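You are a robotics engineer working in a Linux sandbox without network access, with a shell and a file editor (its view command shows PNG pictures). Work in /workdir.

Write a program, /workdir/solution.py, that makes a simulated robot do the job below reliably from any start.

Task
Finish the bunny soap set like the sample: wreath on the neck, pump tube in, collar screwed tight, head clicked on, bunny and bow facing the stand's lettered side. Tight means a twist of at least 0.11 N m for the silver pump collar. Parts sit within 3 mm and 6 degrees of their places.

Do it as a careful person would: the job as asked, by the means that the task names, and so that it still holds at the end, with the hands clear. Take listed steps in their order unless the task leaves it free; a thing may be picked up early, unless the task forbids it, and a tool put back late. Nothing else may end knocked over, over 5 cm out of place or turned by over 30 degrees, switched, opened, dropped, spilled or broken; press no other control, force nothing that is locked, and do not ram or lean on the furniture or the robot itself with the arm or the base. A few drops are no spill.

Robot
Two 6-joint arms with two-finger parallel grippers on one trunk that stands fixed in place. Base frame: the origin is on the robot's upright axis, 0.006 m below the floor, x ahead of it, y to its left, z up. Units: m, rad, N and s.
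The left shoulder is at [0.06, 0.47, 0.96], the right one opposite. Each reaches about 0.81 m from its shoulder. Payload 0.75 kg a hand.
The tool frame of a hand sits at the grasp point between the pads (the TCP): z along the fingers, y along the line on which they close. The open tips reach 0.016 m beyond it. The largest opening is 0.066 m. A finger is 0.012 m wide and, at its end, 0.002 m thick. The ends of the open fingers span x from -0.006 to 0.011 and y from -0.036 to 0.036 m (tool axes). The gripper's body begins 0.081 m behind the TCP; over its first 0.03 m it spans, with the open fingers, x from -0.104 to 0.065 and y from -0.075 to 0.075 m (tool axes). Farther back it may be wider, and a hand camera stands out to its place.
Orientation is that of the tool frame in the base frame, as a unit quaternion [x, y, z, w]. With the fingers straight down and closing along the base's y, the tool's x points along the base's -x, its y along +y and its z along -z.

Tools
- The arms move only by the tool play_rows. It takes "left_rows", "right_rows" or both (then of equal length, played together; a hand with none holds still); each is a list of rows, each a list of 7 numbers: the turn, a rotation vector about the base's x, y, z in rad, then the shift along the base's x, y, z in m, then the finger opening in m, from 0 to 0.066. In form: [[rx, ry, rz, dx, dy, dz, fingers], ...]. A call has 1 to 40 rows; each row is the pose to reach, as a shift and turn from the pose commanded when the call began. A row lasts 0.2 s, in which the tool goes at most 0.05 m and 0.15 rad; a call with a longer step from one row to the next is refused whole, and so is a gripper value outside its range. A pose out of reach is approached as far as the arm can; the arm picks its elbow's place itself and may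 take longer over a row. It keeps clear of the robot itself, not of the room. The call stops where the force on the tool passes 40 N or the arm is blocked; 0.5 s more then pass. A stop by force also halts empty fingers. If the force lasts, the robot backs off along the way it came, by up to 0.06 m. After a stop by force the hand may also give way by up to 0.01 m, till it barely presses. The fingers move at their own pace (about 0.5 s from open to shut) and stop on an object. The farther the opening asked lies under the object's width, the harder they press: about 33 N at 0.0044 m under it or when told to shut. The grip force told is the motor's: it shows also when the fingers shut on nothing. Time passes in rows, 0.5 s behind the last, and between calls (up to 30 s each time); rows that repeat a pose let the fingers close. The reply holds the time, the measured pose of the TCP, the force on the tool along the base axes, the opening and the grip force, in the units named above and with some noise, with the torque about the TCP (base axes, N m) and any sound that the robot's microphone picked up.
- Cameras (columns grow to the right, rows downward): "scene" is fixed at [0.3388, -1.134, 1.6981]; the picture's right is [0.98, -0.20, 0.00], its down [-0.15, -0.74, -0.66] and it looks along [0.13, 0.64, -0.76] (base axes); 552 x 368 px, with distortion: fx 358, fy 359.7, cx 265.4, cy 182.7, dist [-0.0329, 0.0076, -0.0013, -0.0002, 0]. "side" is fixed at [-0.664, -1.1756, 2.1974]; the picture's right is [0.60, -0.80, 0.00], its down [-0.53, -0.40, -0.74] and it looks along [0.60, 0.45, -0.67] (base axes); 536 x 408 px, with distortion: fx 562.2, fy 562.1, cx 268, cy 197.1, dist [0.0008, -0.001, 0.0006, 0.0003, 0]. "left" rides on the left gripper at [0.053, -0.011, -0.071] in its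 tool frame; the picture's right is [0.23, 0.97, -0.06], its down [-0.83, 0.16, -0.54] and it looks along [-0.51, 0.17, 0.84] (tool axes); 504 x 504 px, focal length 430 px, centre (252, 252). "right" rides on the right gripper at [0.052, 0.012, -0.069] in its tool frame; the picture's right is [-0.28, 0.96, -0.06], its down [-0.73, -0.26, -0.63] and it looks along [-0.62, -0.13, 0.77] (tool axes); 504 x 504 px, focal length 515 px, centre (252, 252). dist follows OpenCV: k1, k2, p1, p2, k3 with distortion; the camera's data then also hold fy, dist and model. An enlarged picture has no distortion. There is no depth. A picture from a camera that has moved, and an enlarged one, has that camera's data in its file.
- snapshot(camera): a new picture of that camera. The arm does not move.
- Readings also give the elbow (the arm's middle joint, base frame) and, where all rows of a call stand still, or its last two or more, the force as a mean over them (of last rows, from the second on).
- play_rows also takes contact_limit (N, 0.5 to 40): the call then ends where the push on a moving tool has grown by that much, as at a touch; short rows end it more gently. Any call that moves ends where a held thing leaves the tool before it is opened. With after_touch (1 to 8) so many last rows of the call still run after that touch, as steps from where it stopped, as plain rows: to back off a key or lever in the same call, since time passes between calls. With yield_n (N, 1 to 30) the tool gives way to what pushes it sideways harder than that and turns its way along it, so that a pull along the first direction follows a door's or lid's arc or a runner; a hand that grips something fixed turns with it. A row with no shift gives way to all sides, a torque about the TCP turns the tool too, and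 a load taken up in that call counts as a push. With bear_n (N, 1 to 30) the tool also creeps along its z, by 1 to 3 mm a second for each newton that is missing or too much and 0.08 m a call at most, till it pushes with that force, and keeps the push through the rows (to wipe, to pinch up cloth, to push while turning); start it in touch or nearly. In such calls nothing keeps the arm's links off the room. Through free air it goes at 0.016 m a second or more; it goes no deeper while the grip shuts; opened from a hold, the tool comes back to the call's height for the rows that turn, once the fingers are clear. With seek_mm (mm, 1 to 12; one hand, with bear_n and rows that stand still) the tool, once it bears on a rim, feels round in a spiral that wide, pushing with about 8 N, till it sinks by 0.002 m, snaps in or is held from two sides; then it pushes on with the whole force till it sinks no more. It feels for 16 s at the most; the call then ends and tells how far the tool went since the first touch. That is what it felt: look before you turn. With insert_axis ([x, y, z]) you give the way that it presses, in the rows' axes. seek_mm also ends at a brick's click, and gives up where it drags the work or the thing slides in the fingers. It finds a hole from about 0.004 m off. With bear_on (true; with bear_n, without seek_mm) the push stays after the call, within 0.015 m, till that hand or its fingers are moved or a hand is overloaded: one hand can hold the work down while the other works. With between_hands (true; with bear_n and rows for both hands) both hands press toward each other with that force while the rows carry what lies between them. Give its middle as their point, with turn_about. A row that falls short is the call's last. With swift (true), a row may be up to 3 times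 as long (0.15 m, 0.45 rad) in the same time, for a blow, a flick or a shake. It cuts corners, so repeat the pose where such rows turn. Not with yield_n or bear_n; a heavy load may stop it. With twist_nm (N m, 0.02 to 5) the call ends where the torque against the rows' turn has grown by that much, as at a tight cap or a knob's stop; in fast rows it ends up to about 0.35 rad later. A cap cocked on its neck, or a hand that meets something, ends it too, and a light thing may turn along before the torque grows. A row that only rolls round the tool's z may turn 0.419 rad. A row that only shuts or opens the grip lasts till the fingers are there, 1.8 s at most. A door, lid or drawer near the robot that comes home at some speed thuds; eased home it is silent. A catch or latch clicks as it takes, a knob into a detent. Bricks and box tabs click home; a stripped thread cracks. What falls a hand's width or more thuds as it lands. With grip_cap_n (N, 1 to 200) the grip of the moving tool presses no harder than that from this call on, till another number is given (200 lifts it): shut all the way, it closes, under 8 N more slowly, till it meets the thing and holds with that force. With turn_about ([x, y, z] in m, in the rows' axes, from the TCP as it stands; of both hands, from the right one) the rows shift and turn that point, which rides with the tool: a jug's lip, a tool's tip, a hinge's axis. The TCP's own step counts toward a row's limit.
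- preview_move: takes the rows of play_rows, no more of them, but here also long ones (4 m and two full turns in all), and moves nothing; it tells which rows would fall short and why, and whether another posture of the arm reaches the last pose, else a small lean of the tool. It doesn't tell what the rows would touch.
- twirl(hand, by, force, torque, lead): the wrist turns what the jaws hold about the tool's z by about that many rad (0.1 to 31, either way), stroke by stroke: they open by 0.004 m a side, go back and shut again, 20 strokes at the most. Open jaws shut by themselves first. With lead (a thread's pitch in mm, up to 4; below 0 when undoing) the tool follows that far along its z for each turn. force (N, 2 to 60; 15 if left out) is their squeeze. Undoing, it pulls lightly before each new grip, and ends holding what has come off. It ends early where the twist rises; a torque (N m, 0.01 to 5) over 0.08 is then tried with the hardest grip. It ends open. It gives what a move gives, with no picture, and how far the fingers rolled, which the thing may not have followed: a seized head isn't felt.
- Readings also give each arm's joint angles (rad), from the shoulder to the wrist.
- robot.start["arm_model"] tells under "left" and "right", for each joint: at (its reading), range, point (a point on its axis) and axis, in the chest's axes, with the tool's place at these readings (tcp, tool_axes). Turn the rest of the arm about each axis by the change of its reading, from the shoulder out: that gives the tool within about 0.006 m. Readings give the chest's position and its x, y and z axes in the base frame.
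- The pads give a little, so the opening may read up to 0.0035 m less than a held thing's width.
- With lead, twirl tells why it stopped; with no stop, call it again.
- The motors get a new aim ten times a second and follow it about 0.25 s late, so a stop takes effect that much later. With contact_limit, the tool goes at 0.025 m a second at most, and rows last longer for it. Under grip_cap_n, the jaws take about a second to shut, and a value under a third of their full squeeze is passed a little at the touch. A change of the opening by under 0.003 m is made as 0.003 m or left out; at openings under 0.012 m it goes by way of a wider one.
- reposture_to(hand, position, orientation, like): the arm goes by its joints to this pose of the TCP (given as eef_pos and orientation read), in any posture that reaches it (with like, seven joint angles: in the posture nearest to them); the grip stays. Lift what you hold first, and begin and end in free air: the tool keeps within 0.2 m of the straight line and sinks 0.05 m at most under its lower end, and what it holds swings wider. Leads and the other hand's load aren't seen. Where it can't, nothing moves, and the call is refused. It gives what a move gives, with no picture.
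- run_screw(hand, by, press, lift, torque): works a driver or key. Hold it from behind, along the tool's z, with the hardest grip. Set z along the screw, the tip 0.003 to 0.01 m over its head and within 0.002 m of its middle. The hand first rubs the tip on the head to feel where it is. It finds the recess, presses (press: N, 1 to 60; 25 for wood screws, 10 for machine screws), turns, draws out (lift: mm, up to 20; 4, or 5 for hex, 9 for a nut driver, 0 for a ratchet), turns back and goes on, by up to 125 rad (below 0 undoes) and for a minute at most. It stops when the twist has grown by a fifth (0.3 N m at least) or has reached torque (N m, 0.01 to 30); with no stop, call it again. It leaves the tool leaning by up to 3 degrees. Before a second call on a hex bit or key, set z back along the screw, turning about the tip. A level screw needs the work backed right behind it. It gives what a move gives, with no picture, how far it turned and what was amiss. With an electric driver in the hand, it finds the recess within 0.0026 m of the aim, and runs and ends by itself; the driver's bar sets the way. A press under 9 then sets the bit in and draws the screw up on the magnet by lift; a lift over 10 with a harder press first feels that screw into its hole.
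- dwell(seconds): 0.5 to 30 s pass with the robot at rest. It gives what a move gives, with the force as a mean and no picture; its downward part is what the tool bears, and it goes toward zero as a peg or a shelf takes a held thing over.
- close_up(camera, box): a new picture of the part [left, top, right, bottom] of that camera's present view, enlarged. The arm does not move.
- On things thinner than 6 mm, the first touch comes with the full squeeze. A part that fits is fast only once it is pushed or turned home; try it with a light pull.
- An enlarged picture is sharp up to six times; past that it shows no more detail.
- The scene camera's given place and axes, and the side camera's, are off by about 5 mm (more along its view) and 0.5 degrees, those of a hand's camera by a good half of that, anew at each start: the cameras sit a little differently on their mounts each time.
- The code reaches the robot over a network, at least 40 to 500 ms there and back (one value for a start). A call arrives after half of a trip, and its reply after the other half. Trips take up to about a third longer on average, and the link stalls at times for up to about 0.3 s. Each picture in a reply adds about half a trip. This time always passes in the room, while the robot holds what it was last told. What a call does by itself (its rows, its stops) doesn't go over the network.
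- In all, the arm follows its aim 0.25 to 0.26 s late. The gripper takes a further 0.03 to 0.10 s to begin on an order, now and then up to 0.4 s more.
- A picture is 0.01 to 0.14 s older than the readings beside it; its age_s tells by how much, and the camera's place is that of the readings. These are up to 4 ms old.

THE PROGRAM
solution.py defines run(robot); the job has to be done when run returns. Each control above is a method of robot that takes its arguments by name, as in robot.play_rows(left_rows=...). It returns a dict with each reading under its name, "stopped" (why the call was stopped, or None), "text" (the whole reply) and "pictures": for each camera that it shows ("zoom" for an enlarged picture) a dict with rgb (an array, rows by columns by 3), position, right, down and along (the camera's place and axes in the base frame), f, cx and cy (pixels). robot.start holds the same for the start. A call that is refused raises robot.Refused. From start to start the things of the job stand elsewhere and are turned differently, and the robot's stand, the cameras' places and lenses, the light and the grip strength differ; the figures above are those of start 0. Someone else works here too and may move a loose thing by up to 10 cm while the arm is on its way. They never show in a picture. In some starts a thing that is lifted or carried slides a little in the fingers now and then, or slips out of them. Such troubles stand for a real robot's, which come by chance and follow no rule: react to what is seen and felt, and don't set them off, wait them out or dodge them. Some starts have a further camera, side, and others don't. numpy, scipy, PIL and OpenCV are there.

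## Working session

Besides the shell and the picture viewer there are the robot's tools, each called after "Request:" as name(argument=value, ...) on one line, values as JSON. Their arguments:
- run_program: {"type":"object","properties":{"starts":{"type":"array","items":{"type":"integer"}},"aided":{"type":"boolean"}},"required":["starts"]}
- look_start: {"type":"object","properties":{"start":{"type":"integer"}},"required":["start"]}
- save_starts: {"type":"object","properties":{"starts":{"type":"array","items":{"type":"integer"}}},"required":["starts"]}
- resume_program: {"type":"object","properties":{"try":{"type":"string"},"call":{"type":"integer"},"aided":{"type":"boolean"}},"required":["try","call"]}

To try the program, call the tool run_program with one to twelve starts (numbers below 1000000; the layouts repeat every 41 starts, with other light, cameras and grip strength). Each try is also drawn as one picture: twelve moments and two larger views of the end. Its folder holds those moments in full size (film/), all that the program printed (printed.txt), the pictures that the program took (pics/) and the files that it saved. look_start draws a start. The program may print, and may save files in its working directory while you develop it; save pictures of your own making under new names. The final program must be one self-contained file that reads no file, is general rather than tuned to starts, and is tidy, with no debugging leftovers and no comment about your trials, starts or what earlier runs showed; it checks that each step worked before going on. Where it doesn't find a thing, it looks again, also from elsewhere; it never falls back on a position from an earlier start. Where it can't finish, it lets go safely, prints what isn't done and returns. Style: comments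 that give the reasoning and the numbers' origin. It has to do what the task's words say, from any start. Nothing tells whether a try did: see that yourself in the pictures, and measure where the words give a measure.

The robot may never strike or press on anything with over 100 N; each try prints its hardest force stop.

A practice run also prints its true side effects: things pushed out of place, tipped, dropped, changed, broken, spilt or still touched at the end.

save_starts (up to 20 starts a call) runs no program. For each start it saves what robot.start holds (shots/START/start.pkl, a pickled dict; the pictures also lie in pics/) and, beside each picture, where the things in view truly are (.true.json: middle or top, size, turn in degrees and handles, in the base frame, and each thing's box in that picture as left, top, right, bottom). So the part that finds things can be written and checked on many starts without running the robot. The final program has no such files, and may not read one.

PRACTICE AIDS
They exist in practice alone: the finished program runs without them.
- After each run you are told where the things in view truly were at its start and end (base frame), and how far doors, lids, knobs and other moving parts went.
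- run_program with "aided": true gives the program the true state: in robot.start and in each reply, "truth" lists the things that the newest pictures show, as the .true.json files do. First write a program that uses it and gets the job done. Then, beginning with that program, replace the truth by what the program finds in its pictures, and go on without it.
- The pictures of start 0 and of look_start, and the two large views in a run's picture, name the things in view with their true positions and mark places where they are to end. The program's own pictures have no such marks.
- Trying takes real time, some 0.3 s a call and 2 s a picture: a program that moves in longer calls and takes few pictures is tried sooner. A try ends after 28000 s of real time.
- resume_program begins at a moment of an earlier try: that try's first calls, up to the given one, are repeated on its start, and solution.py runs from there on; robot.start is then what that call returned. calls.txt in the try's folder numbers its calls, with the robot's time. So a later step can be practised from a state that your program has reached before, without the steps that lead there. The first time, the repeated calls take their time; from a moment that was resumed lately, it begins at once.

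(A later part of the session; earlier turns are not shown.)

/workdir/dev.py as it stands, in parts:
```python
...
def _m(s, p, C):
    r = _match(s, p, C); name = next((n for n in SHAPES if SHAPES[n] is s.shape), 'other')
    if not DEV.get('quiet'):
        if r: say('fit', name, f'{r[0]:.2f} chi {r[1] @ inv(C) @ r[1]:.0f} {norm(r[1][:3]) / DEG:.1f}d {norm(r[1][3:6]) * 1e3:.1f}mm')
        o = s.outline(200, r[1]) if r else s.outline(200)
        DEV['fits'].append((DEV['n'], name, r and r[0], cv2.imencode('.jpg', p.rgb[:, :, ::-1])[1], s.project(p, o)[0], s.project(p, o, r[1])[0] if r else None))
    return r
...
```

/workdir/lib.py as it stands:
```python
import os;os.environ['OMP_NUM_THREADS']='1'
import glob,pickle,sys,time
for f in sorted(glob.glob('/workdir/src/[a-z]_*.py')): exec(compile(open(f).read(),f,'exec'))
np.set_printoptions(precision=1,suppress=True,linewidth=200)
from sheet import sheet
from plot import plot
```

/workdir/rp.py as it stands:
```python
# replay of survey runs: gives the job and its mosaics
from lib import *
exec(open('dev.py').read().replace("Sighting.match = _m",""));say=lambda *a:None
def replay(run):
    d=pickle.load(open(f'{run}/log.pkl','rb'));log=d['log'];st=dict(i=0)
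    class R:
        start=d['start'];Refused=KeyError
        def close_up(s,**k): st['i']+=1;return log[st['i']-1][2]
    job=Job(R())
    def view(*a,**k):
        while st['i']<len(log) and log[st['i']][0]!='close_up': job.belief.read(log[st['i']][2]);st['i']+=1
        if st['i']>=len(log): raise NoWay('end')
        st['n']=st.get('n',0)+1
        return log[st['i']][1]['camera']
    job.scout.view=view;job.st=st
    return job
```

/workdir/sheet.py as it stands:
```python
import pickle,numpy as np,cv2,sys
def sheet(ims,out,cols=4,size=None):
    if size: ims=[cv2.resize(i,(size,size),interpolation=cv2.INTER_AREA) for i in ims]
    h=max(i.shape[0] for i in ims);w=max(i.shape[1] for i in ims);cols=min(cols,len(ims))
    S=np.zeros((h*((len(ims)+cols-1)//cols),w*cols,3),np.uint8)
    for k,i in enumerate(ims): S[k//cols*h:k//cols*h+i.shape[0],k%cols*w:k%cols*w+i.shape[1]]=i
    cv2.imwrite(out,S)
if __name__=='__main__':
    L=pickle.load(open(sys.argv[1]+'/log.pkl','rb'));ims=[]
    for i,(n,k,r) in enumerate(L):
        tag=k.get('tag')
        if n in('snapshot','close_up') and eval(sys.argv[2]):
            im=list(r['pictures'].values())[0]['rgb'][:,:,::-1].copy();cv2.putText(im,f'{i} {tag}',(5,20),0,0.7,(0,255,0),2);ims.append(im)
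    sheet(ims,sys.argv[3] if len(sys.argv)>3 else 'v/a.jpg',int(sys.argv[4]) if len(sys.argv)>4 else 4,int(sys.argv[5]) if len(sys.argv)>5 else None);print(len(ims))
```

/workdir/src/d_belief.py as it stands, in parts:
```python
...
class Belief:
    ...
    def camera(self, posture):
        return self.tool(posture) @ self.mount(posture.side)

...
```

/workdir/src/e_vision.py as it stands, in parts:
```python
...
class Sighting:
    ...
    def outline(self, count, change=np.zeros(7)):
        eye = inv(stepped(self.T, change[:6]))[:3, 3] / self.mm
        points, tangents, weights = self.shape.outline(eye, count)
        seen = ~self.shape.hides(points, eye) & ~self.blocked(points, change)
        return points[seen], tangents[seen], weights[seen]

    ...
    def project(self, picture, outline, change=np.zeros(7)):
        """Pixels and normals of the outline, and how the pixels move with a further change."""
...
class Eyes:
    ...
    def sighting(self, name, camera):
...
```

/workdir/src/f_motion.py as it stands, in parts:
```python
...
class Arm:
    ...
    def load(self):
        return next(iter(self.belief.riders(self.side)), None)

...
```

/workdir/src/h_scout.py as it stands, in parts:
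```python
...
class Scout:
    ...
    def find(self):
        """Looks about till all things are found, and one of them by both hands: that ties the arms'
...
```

```bash
cd /workdir && sed -i "s/cv2.imencode('.jpg', p.rgb\[:, :, ::-1\])/cv2.imencode('.jpg', np.uint8(np.clip(p.rgb[:, :, ::-1], 0, 255)))/" dev.py && cat > ev.py <<'EOF'
# ev.py runs...: true final errors (aided runs)
import pickle,sys,numpy as np
w=lambda a,p=360:(a+p/2)%p-p/2
for run in sys.argv[1:]:
    d=pickle.load(open(run+'/log.pkl','rb'));T={}
    for r in [d['start']]+[l[2] for l in d['log']]:
        for t in r.get('truth') or []:
            if t['name'] not in('soap dispenser bottle','paint bottle'): T[t['name'].split()[-1]]=t
    S=T['stand'];s=S['size'][0]/.1403;a=np.radians(S['yaw']);R=np.array([[np.cos(a),np.sin(a)],[-np.sin(a),np.cos(a)]]);o=[]
    for n,(x,y,z) in dict(bottle=(-32,0,10),soap=(34,0,9.5),wreath=(-32,0,114),collar=(-32,0,124.9),bow=(-32,-3.4,140.9),head=(-17.25,0,161.5)).items():
        t=T[n];e=R@(np.array(t['centre'][:2])-S['centre'][:2])*1e3-np.array([x,y])*s;dz=(t['foot_top_z'][0]-S['foot_top_z'][0])*1e3-z*s
        o.append(f"{n[:3]} {np.hypot(*e):.1f},{dz:.1f}"+(f" y{w(t['yaw']-S['yaw'],180 if n=='soap' else 360):.1f}" if n not in('wreath','collar') else '')+f" t{t['tilt']:.0f}")
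    print(run[5:],*o,sep=' | ')
EOF
python3 ev.py runs/027_*; grep -n "^[0-9]* [<>!]\|CHECK\|DONE\|seek" runs/027_start52/dev.txt | awk -F: '{print $2 $3 $4}' | sed -n '/CHECKPOINT head_on/,$p' | cut -c1-150 | head -40
```

```text
027_start43 | bot 1.3,-0.4 y1.0 t0 | soa 1.3,0.1 y1.0 t0 | wre 1.3,0.4 t0 | col 1.3,0.0 t0 | bow 1.8,0.4 y6.0 t0 | hea 1.1,-0.1 y0.0 t1
027_start44 | bot 1.4,-1.3 y0.0 t0 | soa 0.6,-0.8 y-1.0 t0 | wre 1.4,-0.6 t0 | col 1.4,-0.7 t0 | bow 2.2,-0.6 y-1.0 t0 | hea 2.1,-1.6 y1.0 t0
027_start46 | bot 137.9,-10.8 y38.0 t0 | soa 172.7,-10.2 y11.0 t0 | wre 138.9,-10.7 t0 | col 137.9,-10.4 t0 | bow 136.0,-10.6 y39.0 t0 | hea 133.8,-10.8 y38.0 t1
027_start47 | bot 1.6,-1.0 y0.0 t0 | soa 1.4,-0.5 y1.0 t0 | wre 1.6,-0.8 t0 | col 1.6,-0.6 t0 | bow 2.1,-0.6 y-1.0 t0 | hea 2.0,-0.2 y0.0 t1
027_start48 | bot 1.9,-0.1 y1.0 t0 | soa 0.3,0.4 y1.0 t0 | wre 1.1,-0.4 t0 | col 1.9,-0.4 t0 | bow 1.5,-0.6 y-2.0 t0 | hea 1.7,-0.5 y3.0 t1
027_start49 | bot 0.7,-1.6 y-1.0 t0 | soa 2.1,-1.1 y0.0 t0 | wre 0.7,-1.9 t0 | col 0.7,-1.3 t0 | bow 0.4,-1.6 y2.0 t0 | hea 1.2,-1.2 y-4.0 t1
027_start50 | bot 1.4,-1.1 y2.0 t0 | soa 1.1,-0.6 y1.0 t0 | wre 0.5,-0.4 t0 | col 1.4,-0.4 t0 | bow 1.1,-0.6 y2.0 t0 | hea 0.5,-0.5 y1.0 t0
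027_start52 | bot 201.5,-16.4 y-25.0 t90 | soa 150.2,-8.9 y-87.0 t0 | wre 157.5,-108.3 t88 | col 145.0,-111.5 t90 | bow 124.1,-127.6 y-25.0 t90 | hea 177.4,-151.9 y141.0 t0
368 CHECKPOINT head_on
368 < choose (head bottle) = (left/h0/p0/t195/c3.6 [470. 210.])
368 < choose (head bottle None) = (left/h0/p0/t195/c3.6 [470. 210.])
368 > pick (left head left/h0/p0/t195/c3.6)
373 > recover (the head is not to be seen where it should be)
378 < view ([486.1  61.  767.6] (sample stand bottle holder tube wreath soap bow collar head) 0.3491) = right
382 seek head True [457.1  10.9 767.4] -174
382 < choose (head bottle) = (left/h180/p24/t0/c1.6 bottle)
382 < choose (head bottle None) = (left/h180/p24/t0/c1.6 bottle)
382 > pick (left head left/h180/p24/t0/c1.6)
394 < sink ([454.2  11.1 790. ]) = -7.988e-05
397 > place (left head bottle 0)
402 > recover (the bottle is not to be seen where it should be)
408 < view ([417.3 129.7 767.2] (sample stand bottle holder tube wreath soap bow collar head) 0.3491) = right
412 seek bottle False [-2000.     0.  2000.] 0
414 < view ([ 400.  -220.   767.2] (sample stand bottle holder tube wreath soap bow collar head) 0.4363 0 0.42) = right
418 seek bottle False [-2000.     0.  2000.] 0
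420 < view ([400.  -40.  766.9] (sample stand bottle holder tube wreath soap bow collar head) 0.4363 0.1745 0.42) = right
424 seek bottle False [-2000.     0.  2000.] 0
426 < view ([400.  100.  766.7] (sample stand bottle holder tube wreath soap bow collar head) 0.4363 -0.1745 0.42) = right
430 seek bottle False [-2000.     0.  2000.] 0
432 < view ([400.  280.  766.7] (sample stand bottle holder tube wreath soap bow collar head) 0.4363 0 0.42) = right
436 seek bottle False [-2000.     0.  2000.] 0
438 < view ([460.  180.  766.7] (sample stand bottle holder tube wreath soap bow collar head) 0.2618 -1.571 0.42) = right
442 seek bottle False [-2000.     0.  2000.] 0
444 < view ([360.   50.  766.7] (sample stand bottle holder tube wreath soap bow collar head) 0.5236 -1.396 0.42) = right
448 seek bottle False [-2000.     0.  2000.] 0
450 < view ([ 460.  -120.   766.7] (sample stand bottle holder tube wreath soap bow collar head) 0.2618 1.571 0.42) = right
454 seek bottle False [-2000.     0.  2000.] 0
456 < view ([420.   80.  766.2] (sample stand bottle holder tube wreath soap bow collar head) 0.6109 1.396 0.42) = right
460 seek bottle False [-2000.     0.  2000.] 0
462 < view ([ 320.  -200.   766.2] (sample stand bottle holder tube wreath soap bow collar head) 0.1745 0 0.42) = right
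466 seek bottle False [-2000.     0.  2000.] 0
468 < view ([320.  280.  765.9] (sample stand bottle holder tube wreath soap bow collar head) 0.1745 0 0.42) = right
472 seek bottle False [-2000.     0.  2000.] 0
474 < view ([420.  300.  765.9] (sample stand bottle holder tube wreath soap bow collar head) 0.2618 1.571 0.42) = right
478 seek bottle False [-2000.     0.  2000.] 0
480 < view ([ 420.  -300.   765.9] (sample stand bottle holder tube wreath soap bow collar head) 0.2618 -1.571 0.42) = right
484 seek bottle False [-2000.     0.  2000.] 0
484 > recover (not found bottle)
```

```bash
cd /workdir && cat > tr.py <<'EOF'
# tr.py run from to names...: true poses whenever they change
import pickle,sys,numpy as np
d=pickle.load(open(sys.argv[1]+'/log.pkl','rb'));T={}
for k,r in enumerate([d['start']]+[l[2] for l in d['log']]):
    for t in r.get('truth') or []:
        n=t['name'].split()[-1]
        if t['name'] in('soap dispenser bottle','paint bottle') or n not in sys.argv[4:]: continue
        v=np.r_[np.array(t['centre'][:2])*1e3,t['foot_top_z'][0]*1e3,t['yaw'],t['tilt']]
        if n not in T or abs(v-T[n]).max()>1.5:
            T[n]=v
            if int(sys.argv[2])<=k<=int(sys.argv[3]): print(k,n,*v.round().astype(int),end='; ')
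print()
EOF
python3 tr.py runs/027_start52 0 404 holder; python3 tr.py runs/027_start52 360 404 bottle head; awk '$1>=368 && $1<=384 && ($2=="."||$2=="!")' runs/027_start52/dev.txt | cut -c1-100; python3 tr.py runs/027_start43 300 500 bow
```

```text
0 holder 563 116 767 -105 0; 
366 bottle 411 129 767 131 2; 367 bottle 410 130 767 131 0; 371 head 438 13 767 -173 0; 372 head 437 11 767 -173 0; 396 head 435 12 790 -173 1; 398 head 436 11 942 -173 1; 399 head 398 144 950 131 1; 400 head 400 141 948 130 0; 404 head 405 138 1040 130 0; 
369 . l [407.9 129.6 957.9] F 2 -2 -4 T -0.12 o 28.6 0  
370 . l [461.4  87.9 964. ] F -8 8 -3 T 0.03 o 28.6 0  
371 . l [474.3  67.7 832.1] F -8 8 1 T -0.01 o 28.6 0  
372 . l [474.3  67.7 832.1] F -8 8 1 T -0.01 o 28.6 0  
374 . l [475.   67.7 858.4] F 2 -2 -3 T 0.01 o 28.6 0  
375 . l [ 314.1  362.5 1055.7] F 4 -3 1 T -0.02 o 28.6 0  
376 . l [ 323.2  364.1 1054.1] F -4 2 -3 T 0.03 o 28.6 0  
377 . r [499.5 -37.9 997.5] F -10 -6 -1 T -0.01 o 65.9 0  
378 . r [ 499.1  -37.4 1000.2] F 4 3 -2 T -0.1 o 65.9 0  
383 . r [ 324.7 -362.9 1062.6] F 0 1 -4 T 0.01 o 65.9 0  
384 . r [ 329.6 -362.8 1055.7] F -3 -1 -3 T 0.04 o 65.9 0  
327 bow 296 -1 758 54 0; 328 bow 296 -2 802 54 0; 330 bow 297 -4 964 54 0; 331 bow 271 168 970 -78 1; 332 bow 308 192 970 -39 1; 333 bow 316 189 948 -38 1; 336 bow 313 188 935 -41 1; 339 bow 314 190 927 -41 1; 340 bow 314 191 921 -41 0; 341 bow 314 190 913 -41 0; 344 bow 314 190 906 -41 0; 345 bow 316 190 897 -41 0; 346 bow 314 190 895 -41 0; 415 bow 312 192 895 -41 1; 417 bow 311 194 895 -41 2; 419 bow 314 190 895 -36 0; 463 bow 314 190 922 -36 0; 465 bow 314 190 956 -36 0; 466 bow 466 97 953 -177 1; 467 bow 462 99 936 -177 0; 473 bow 464 100 931 -177 1; 474 bow 464 101 917 -177 0; 478 bow 463 100 910 -177 0; 479 bow 463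 99 905 -177 0; 
```

View /workdir/runs/027_start52/film.png

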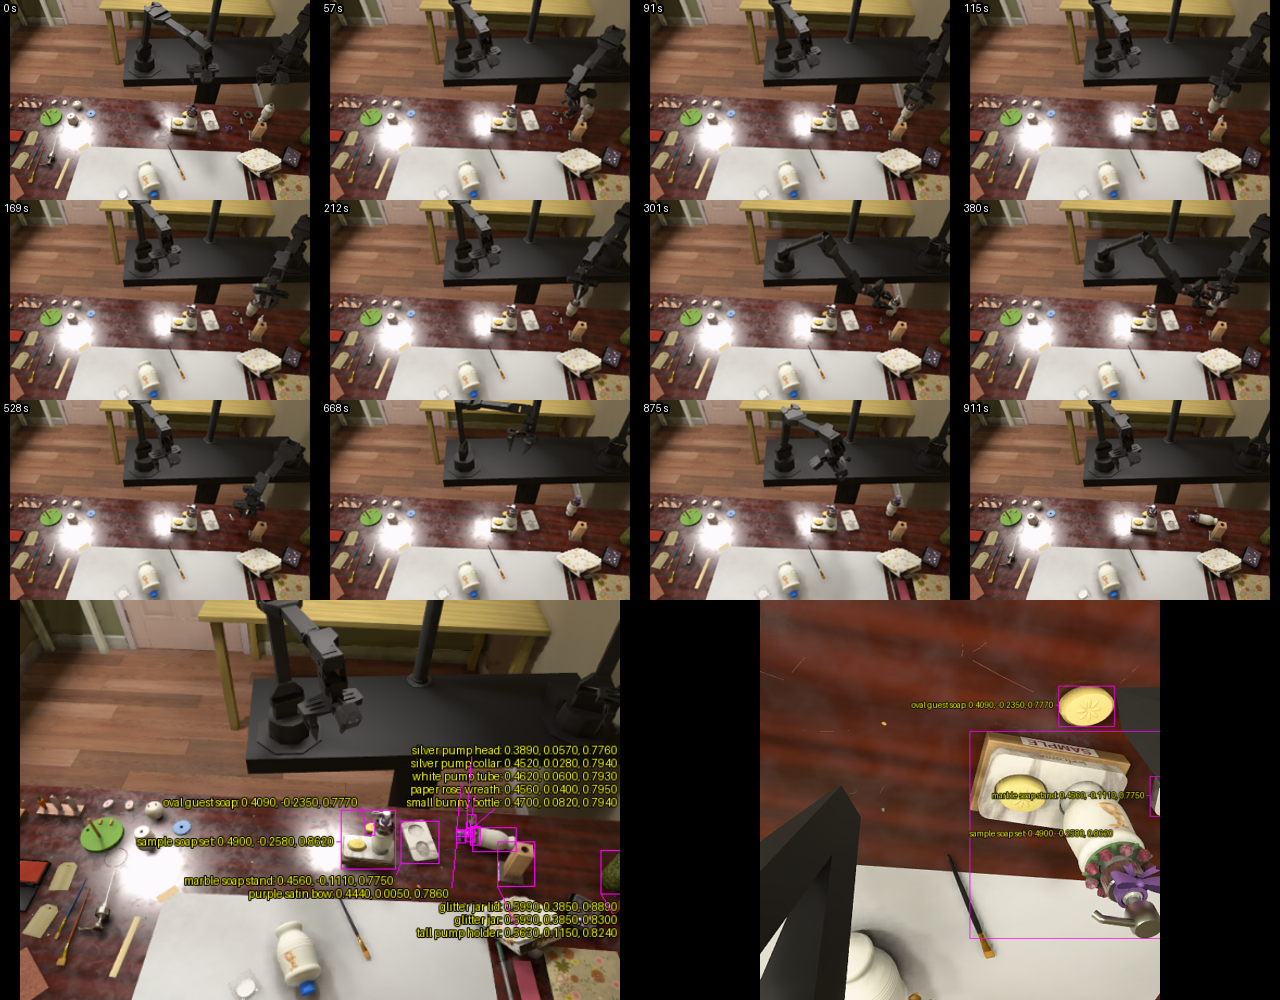

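```bash
cd /workdir && cat fits.py; awk '$1>=409 && $1<=420 && ($2=="."||$2=="!")' runs/027_start43/dev.txt | cut -c1-90; python3 tr.py runs/027_start43 395 425 head bottle; grep -n "recover" runs/027_start44/dev.txt runs/027_start52/dev.txt | head -4; grep -B28 "recover (the head has" runs/027_start44/dev.txt | cut -c1-90;  grep -B6 "recover (the tube" runs/027_start52/dev.txt | cut -c1-90
```

```text
import pickle,sys,cv2,numpy as np
from sheet import sheet
ims=[]
for n,name,sc,jpg,a,b in pickle.load(open(sys.argv[1]+'/fits.pkl','rb')):
    sc=sc or 0
    if eval(sys.argv[2]):
        im=cv2.imdecode(jpg,1);k=504/len(im);im=cv2.resize(im,(504,504))
        for P,c in((a,(255,128,0)),(b,(0,0,255))):
            for q in (P if P is not None else []): cv2.circle(im,tuple(np.clip(q*16*k,-1e5,1e5).astype(int)),20,c,-1,cv2.LINE_AA,4)
        cv2.putText(im,f'{n} {name} {sc:.2f}',(5,495),0,.9,(0,255,0),2);ims.append(im)
print(len(ims));sheet(ims[-24:],'v/a.jpg',int(sys.argv[3]) if len(sys.argv)>3 else 5,int(sys.argv[4]) if len(sys.argv)>4 else 300)
409 . l [320.3 190.3 959.9] F -1 1 1 T 0.01 o 5.3 0  
410 . l [321.1 190.2 959.8] F 2 -1 2 T 0.02 o 5.3 0  
411 . l [320.5 190.4 958.8] F 4 -6 3 T -0.04 o 5.3 0  
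412 . l [320.5 190.4 958.8] F 1 -1 2 T 0.02 o 5.3 0  
413 . l [319.6 191.1 958.5] F 4 -5 8 T 0.0 o 5.3 0  
414 . l [319.  191.9 958.2] F 4 -4 11 T -0.02 o 5.3 0  
415 . l [318.5 192.9 957.6] F 5 -5 15 T 0.0 o 5.3 0  
416 . l [318.7 192.9 957.2] F 2 -3 17 T 0.01 o 5.3 0  
417 ! l [317.  194.4 953.1] F 3 -3 17 T -0.04 o 5.3 0  {'heard': 'snap'}
418 . l [316.1 194.7 953.3] F 4 -6 4 T 0.04 o 5.3 0  
419 . l [316.2 194.8 977.7] F 0 0 -4 T -0.01 o 5.3 0  
420 . l [316.3 194.8 978.8] F 2 -1 -2 T 0.02 o 66.0 0  
414 head 327 184 923 -42 0; 417 bottle 315 194 758 -41 2; 417 head 324 186 917 -42 0; 419 bottle 316 192 758 -41 0; 419 head 328 182 916 -42 2; 
runs/027_start44/dev.txt:451:276 > recover (the bow is not to be seen where it should be)
runs/027_start44/dev.txt:694:412 > recover (the head has not clicked on)
runs/027_start44/dev.txt:861:505 > recover (None)
runs/027_start52/dev.txt:147:98 > recover (the tube is not to be seen where it should be)
397 . l [309.   97.4 967.9] F 1 1 2 T 0.03 o 6.5 0  
398 . l [307.   97.2 956.4] F 1 -1 2 T -0.01 o 6.5 0  
399 . l [308.3  97.5 946.9] F 1 -2 2 T 0.02 o 6.5 0  
400 fit bottle 0.50 chi 0 0.1d 0.5mm
400 fit wreath 0.50 chi 0 0.2d 0.2mm
400 fit collar 0.75 chi 0 0.2d 0.1mm
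400 fit bow 0.72 chi 0 0.3d 0.1mm
400 fit head 0.64 chi 1 0.9d 0.2mm
400 trim 0.2 0 0.2 q3 1.48
401 . l [308.2  98.1 943.6] F -2 2 2 T 0.01 o 6.5 0  
401 step 0.7 1.1
402 . l [308.8  98.5 942.8] F -1 0 3 T -0.01 o 6.5 0  
402 step 1.1 0.4
402 < sink ([308.4  97.7 941.6]) = 0.0003523
403 . l [309.3  98.1 942.3] F 0 0 7 T 0.02 o 6.5 0  
404 . l [310.7  98.4 941.4] F 2 -3 12 T 0.02 o 6.5 0  
405 . l [310.7  98.6 940.9] F 1 -1 13 T 0.0 o 6.5 0  
406 . l [310.8  98.7 939.9] F 2 -4 19 T 0.0 o 6.5 0  
407 . l [310.7  98.9 939.6] F 2 -2 20 T -0.01 o 6.5 1  
408 ! l [310.1  99.9 936.2] F 3 -4 22 T -0.02 o 6.5 0  {'heard': 'snap'}
409 . l [310.1  99.7 936.3] F -1 1 7 T -0.02 o 6.5 0  
410 . l [310.6  98.8 956.9] F 0 0 -3 T 0.05 o 6.5 0  
411 . l [311.   98.3 958.8] F 2 -3 -2 T 0.02 o 65.7 0  
412 fit wreath 0.40 chi 1 0.1d 0.6mm
412 fit collar 0.76 chi 0 0.1d 0.1mm
412 fit bow 0.72 chi 0 0.1d 0.2mm
412 fit head 0.48 chi 10 4.4d 2.6mm
412 < error (head) = (4.184 2.404)
412 > recover (the head has not clicked on)
93 < choose (tube bottle None) = (left/h345/p24/t300/c4.3 bottle)
93 > pick (left tube left/h345/p24/t300/c4.3)
94 . l [417.8 133.2 961.7] F 1 -1 -2 T 0.0 o 31.1 0  
95 . l [531.7 123.  961.2] F -6 5 -1 T 0.02 o 31.1 0  
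96 . l [532.9 121.1 959.2] F -7 5 -2 T -0.03 o 31.1 0  
97 . l [533.  120.9 959. ] F -7 4 -1 T -0.05 o 21.0 0  
98 > recover (the tube is not to be seen where it should be)
```

```bash
cd /workdir && python3 fits.py runs/027_start52 "(n in (98,) and name=='tube') or (n in (401,402) and name in('bow','head','tube')) or (105<n<125 and name=='tube')" 4 330; python3 tr.py runs/027_start49 290 510 bow head bottle | sed 's/; /\n/g' | awk '{if($6!=y[$2]){printf "%s %s z%s y%s t%s; ",$1,$2,$5,$6,$7};y[$2]=$6}'; echo; grep "error\|bunny\|CHECK" runs/027_start49/dev.txt | tail -22 | cut -c1-60 | tr '\n' ';'
```

```text
6
309 bow z796 y179 t1; 312 bow z952 y-50 t3; 313 bow z952 y-79 t2; 314 bow z930 y-78 t1; 317 bow z918 y-79 t0; 352 head z785 y136 t0; 355 head z810 y-61 t1; 381 head z781 y-62 t1; 383 head z945 y-80 t1; 391 head z917 y-81 t1; 419 bow z882 y-77 t0; 468 bow z882 y-74 t1; 469 bottle z778 y-78 t0; 472 bottle z821 y-100 t1; 472 bow z946 y-97 t1; 472 head z966 y-103 t1; 480 bottle z790 y-101 t1; 480 bow z915 y-98 t1; 480 head z934 y-104 t1; 481 bow z903 y-97 t0; 486 bow z901 y-98 t0; 
157 < error (collar False) = (0.527 0.2019);157 CHECKPOINT collar_screwed;229 < error (collar) = (0.1287 0.1714);229 CHECKPOINT bunny_found;240 < bunny (<<run_path>.Picture object at 0x7fea13d29c70>) ;244 < bunny (<<run_path>.Picture object at 0x7fea13d2b140>) ;244 DONE bunny found ('bottle', 0.483, 0.127, 0.758, -79.0, ;244 CHECKPOINT bow_on;336 < error (bow False) = (0.5899 0.5448);336 < error (bow False) = (0.5899 0.5448);336 CHECKPOINT head_on;401 < error (head False) = (0.4985 2.379);401 < error (head False) = (0.4985 2.379);401 CHECKPOINT head_clicked;421 < error (head) = (0.3952 2.552);421 CHECKPOINT soap_on_the_st;452 < error (soap False) = (1.982 0.3665);452 < error (soap False)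 = (1.982 0.3665);452 CHECKPOINT bottle_on_the_;495 < error (bottle False) = (1.162 0.405);495 < error (bottle False) = (1.162 0.405);506    TRUE small bunny bottle [0.462, 0.046, 0.826] -101.0 ;
```

View /workdir/v/a.jpg

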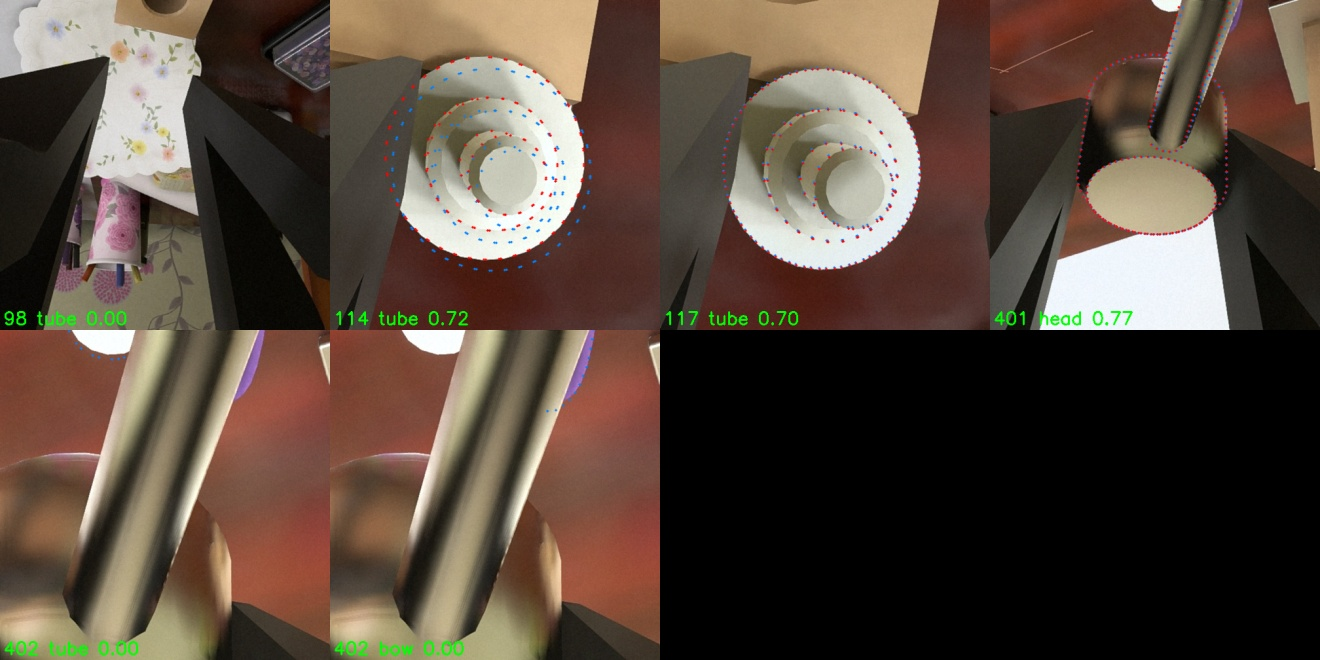

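```bash
cd /workdir && grep "seek tube\|seek holder" runs/027_start52/dev.txt; python3 - <<'EOF'
from rp import *
job=replay('runs/027_start52');B=job.belief;ims=[]
os_=job.scout.suppose
def sp(n,T,p,trial=True):
    r=os_(n,T,p,trial)
    if n=='tube': print(round(r,2),T[:2,3]*1e3,trial,end=';')
    if n=='tube' and not trial:
        si=job.eyes.sighting('tube',B.camera(p.posture));px=si.project(p,si.outline(200))[0]
        c=px.mean(0);h=np.ptp(px,axis=0).max()*1.2+5;q=200/h;im=np.uint8(np.clip(cv2.warpAffine(p.rgb[:,:,::-1],np.array([[q,0,200-q*c[0]],[0,q,200-q*c[1]]]),(400,400)),0,255))
        for z in px: cv2.circle(im,np.int32((z-c)*q+200),1,(0,255,0))
        cv2.imwrite('v/a.jpg',im);sys.exit()
    return r
job.scout.suppose=sp;job.scout.find()
EOF
```

```text
28 seek holder True [567.4 112.6 766.8] 73
28 seek tube True [538.  111.5 878.4] -1
108 seek holder True [567.9 114.  767. ] 74
108 seek tube True [539.  112.5 879.7] 0
0.52 [536.8 111.6] True;0 [566.8 106.8] True;0 [564.4  82.8] True;0 [529.6  87.6] True;0.55 [536.8 111.6] True;0 [546.4  86.4] True;0.61 [560.8 121.2] True;0 [556.  153.6] True;0 [550.   86.4] True;0.53 [538.  111.6] True;0 [564.4 110.4] True;0 [536.8 151.2] True;0 [554.8 152.4] True;0.0 [593.2  86.4] True;0.61 [560.8 121.2] False;
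```

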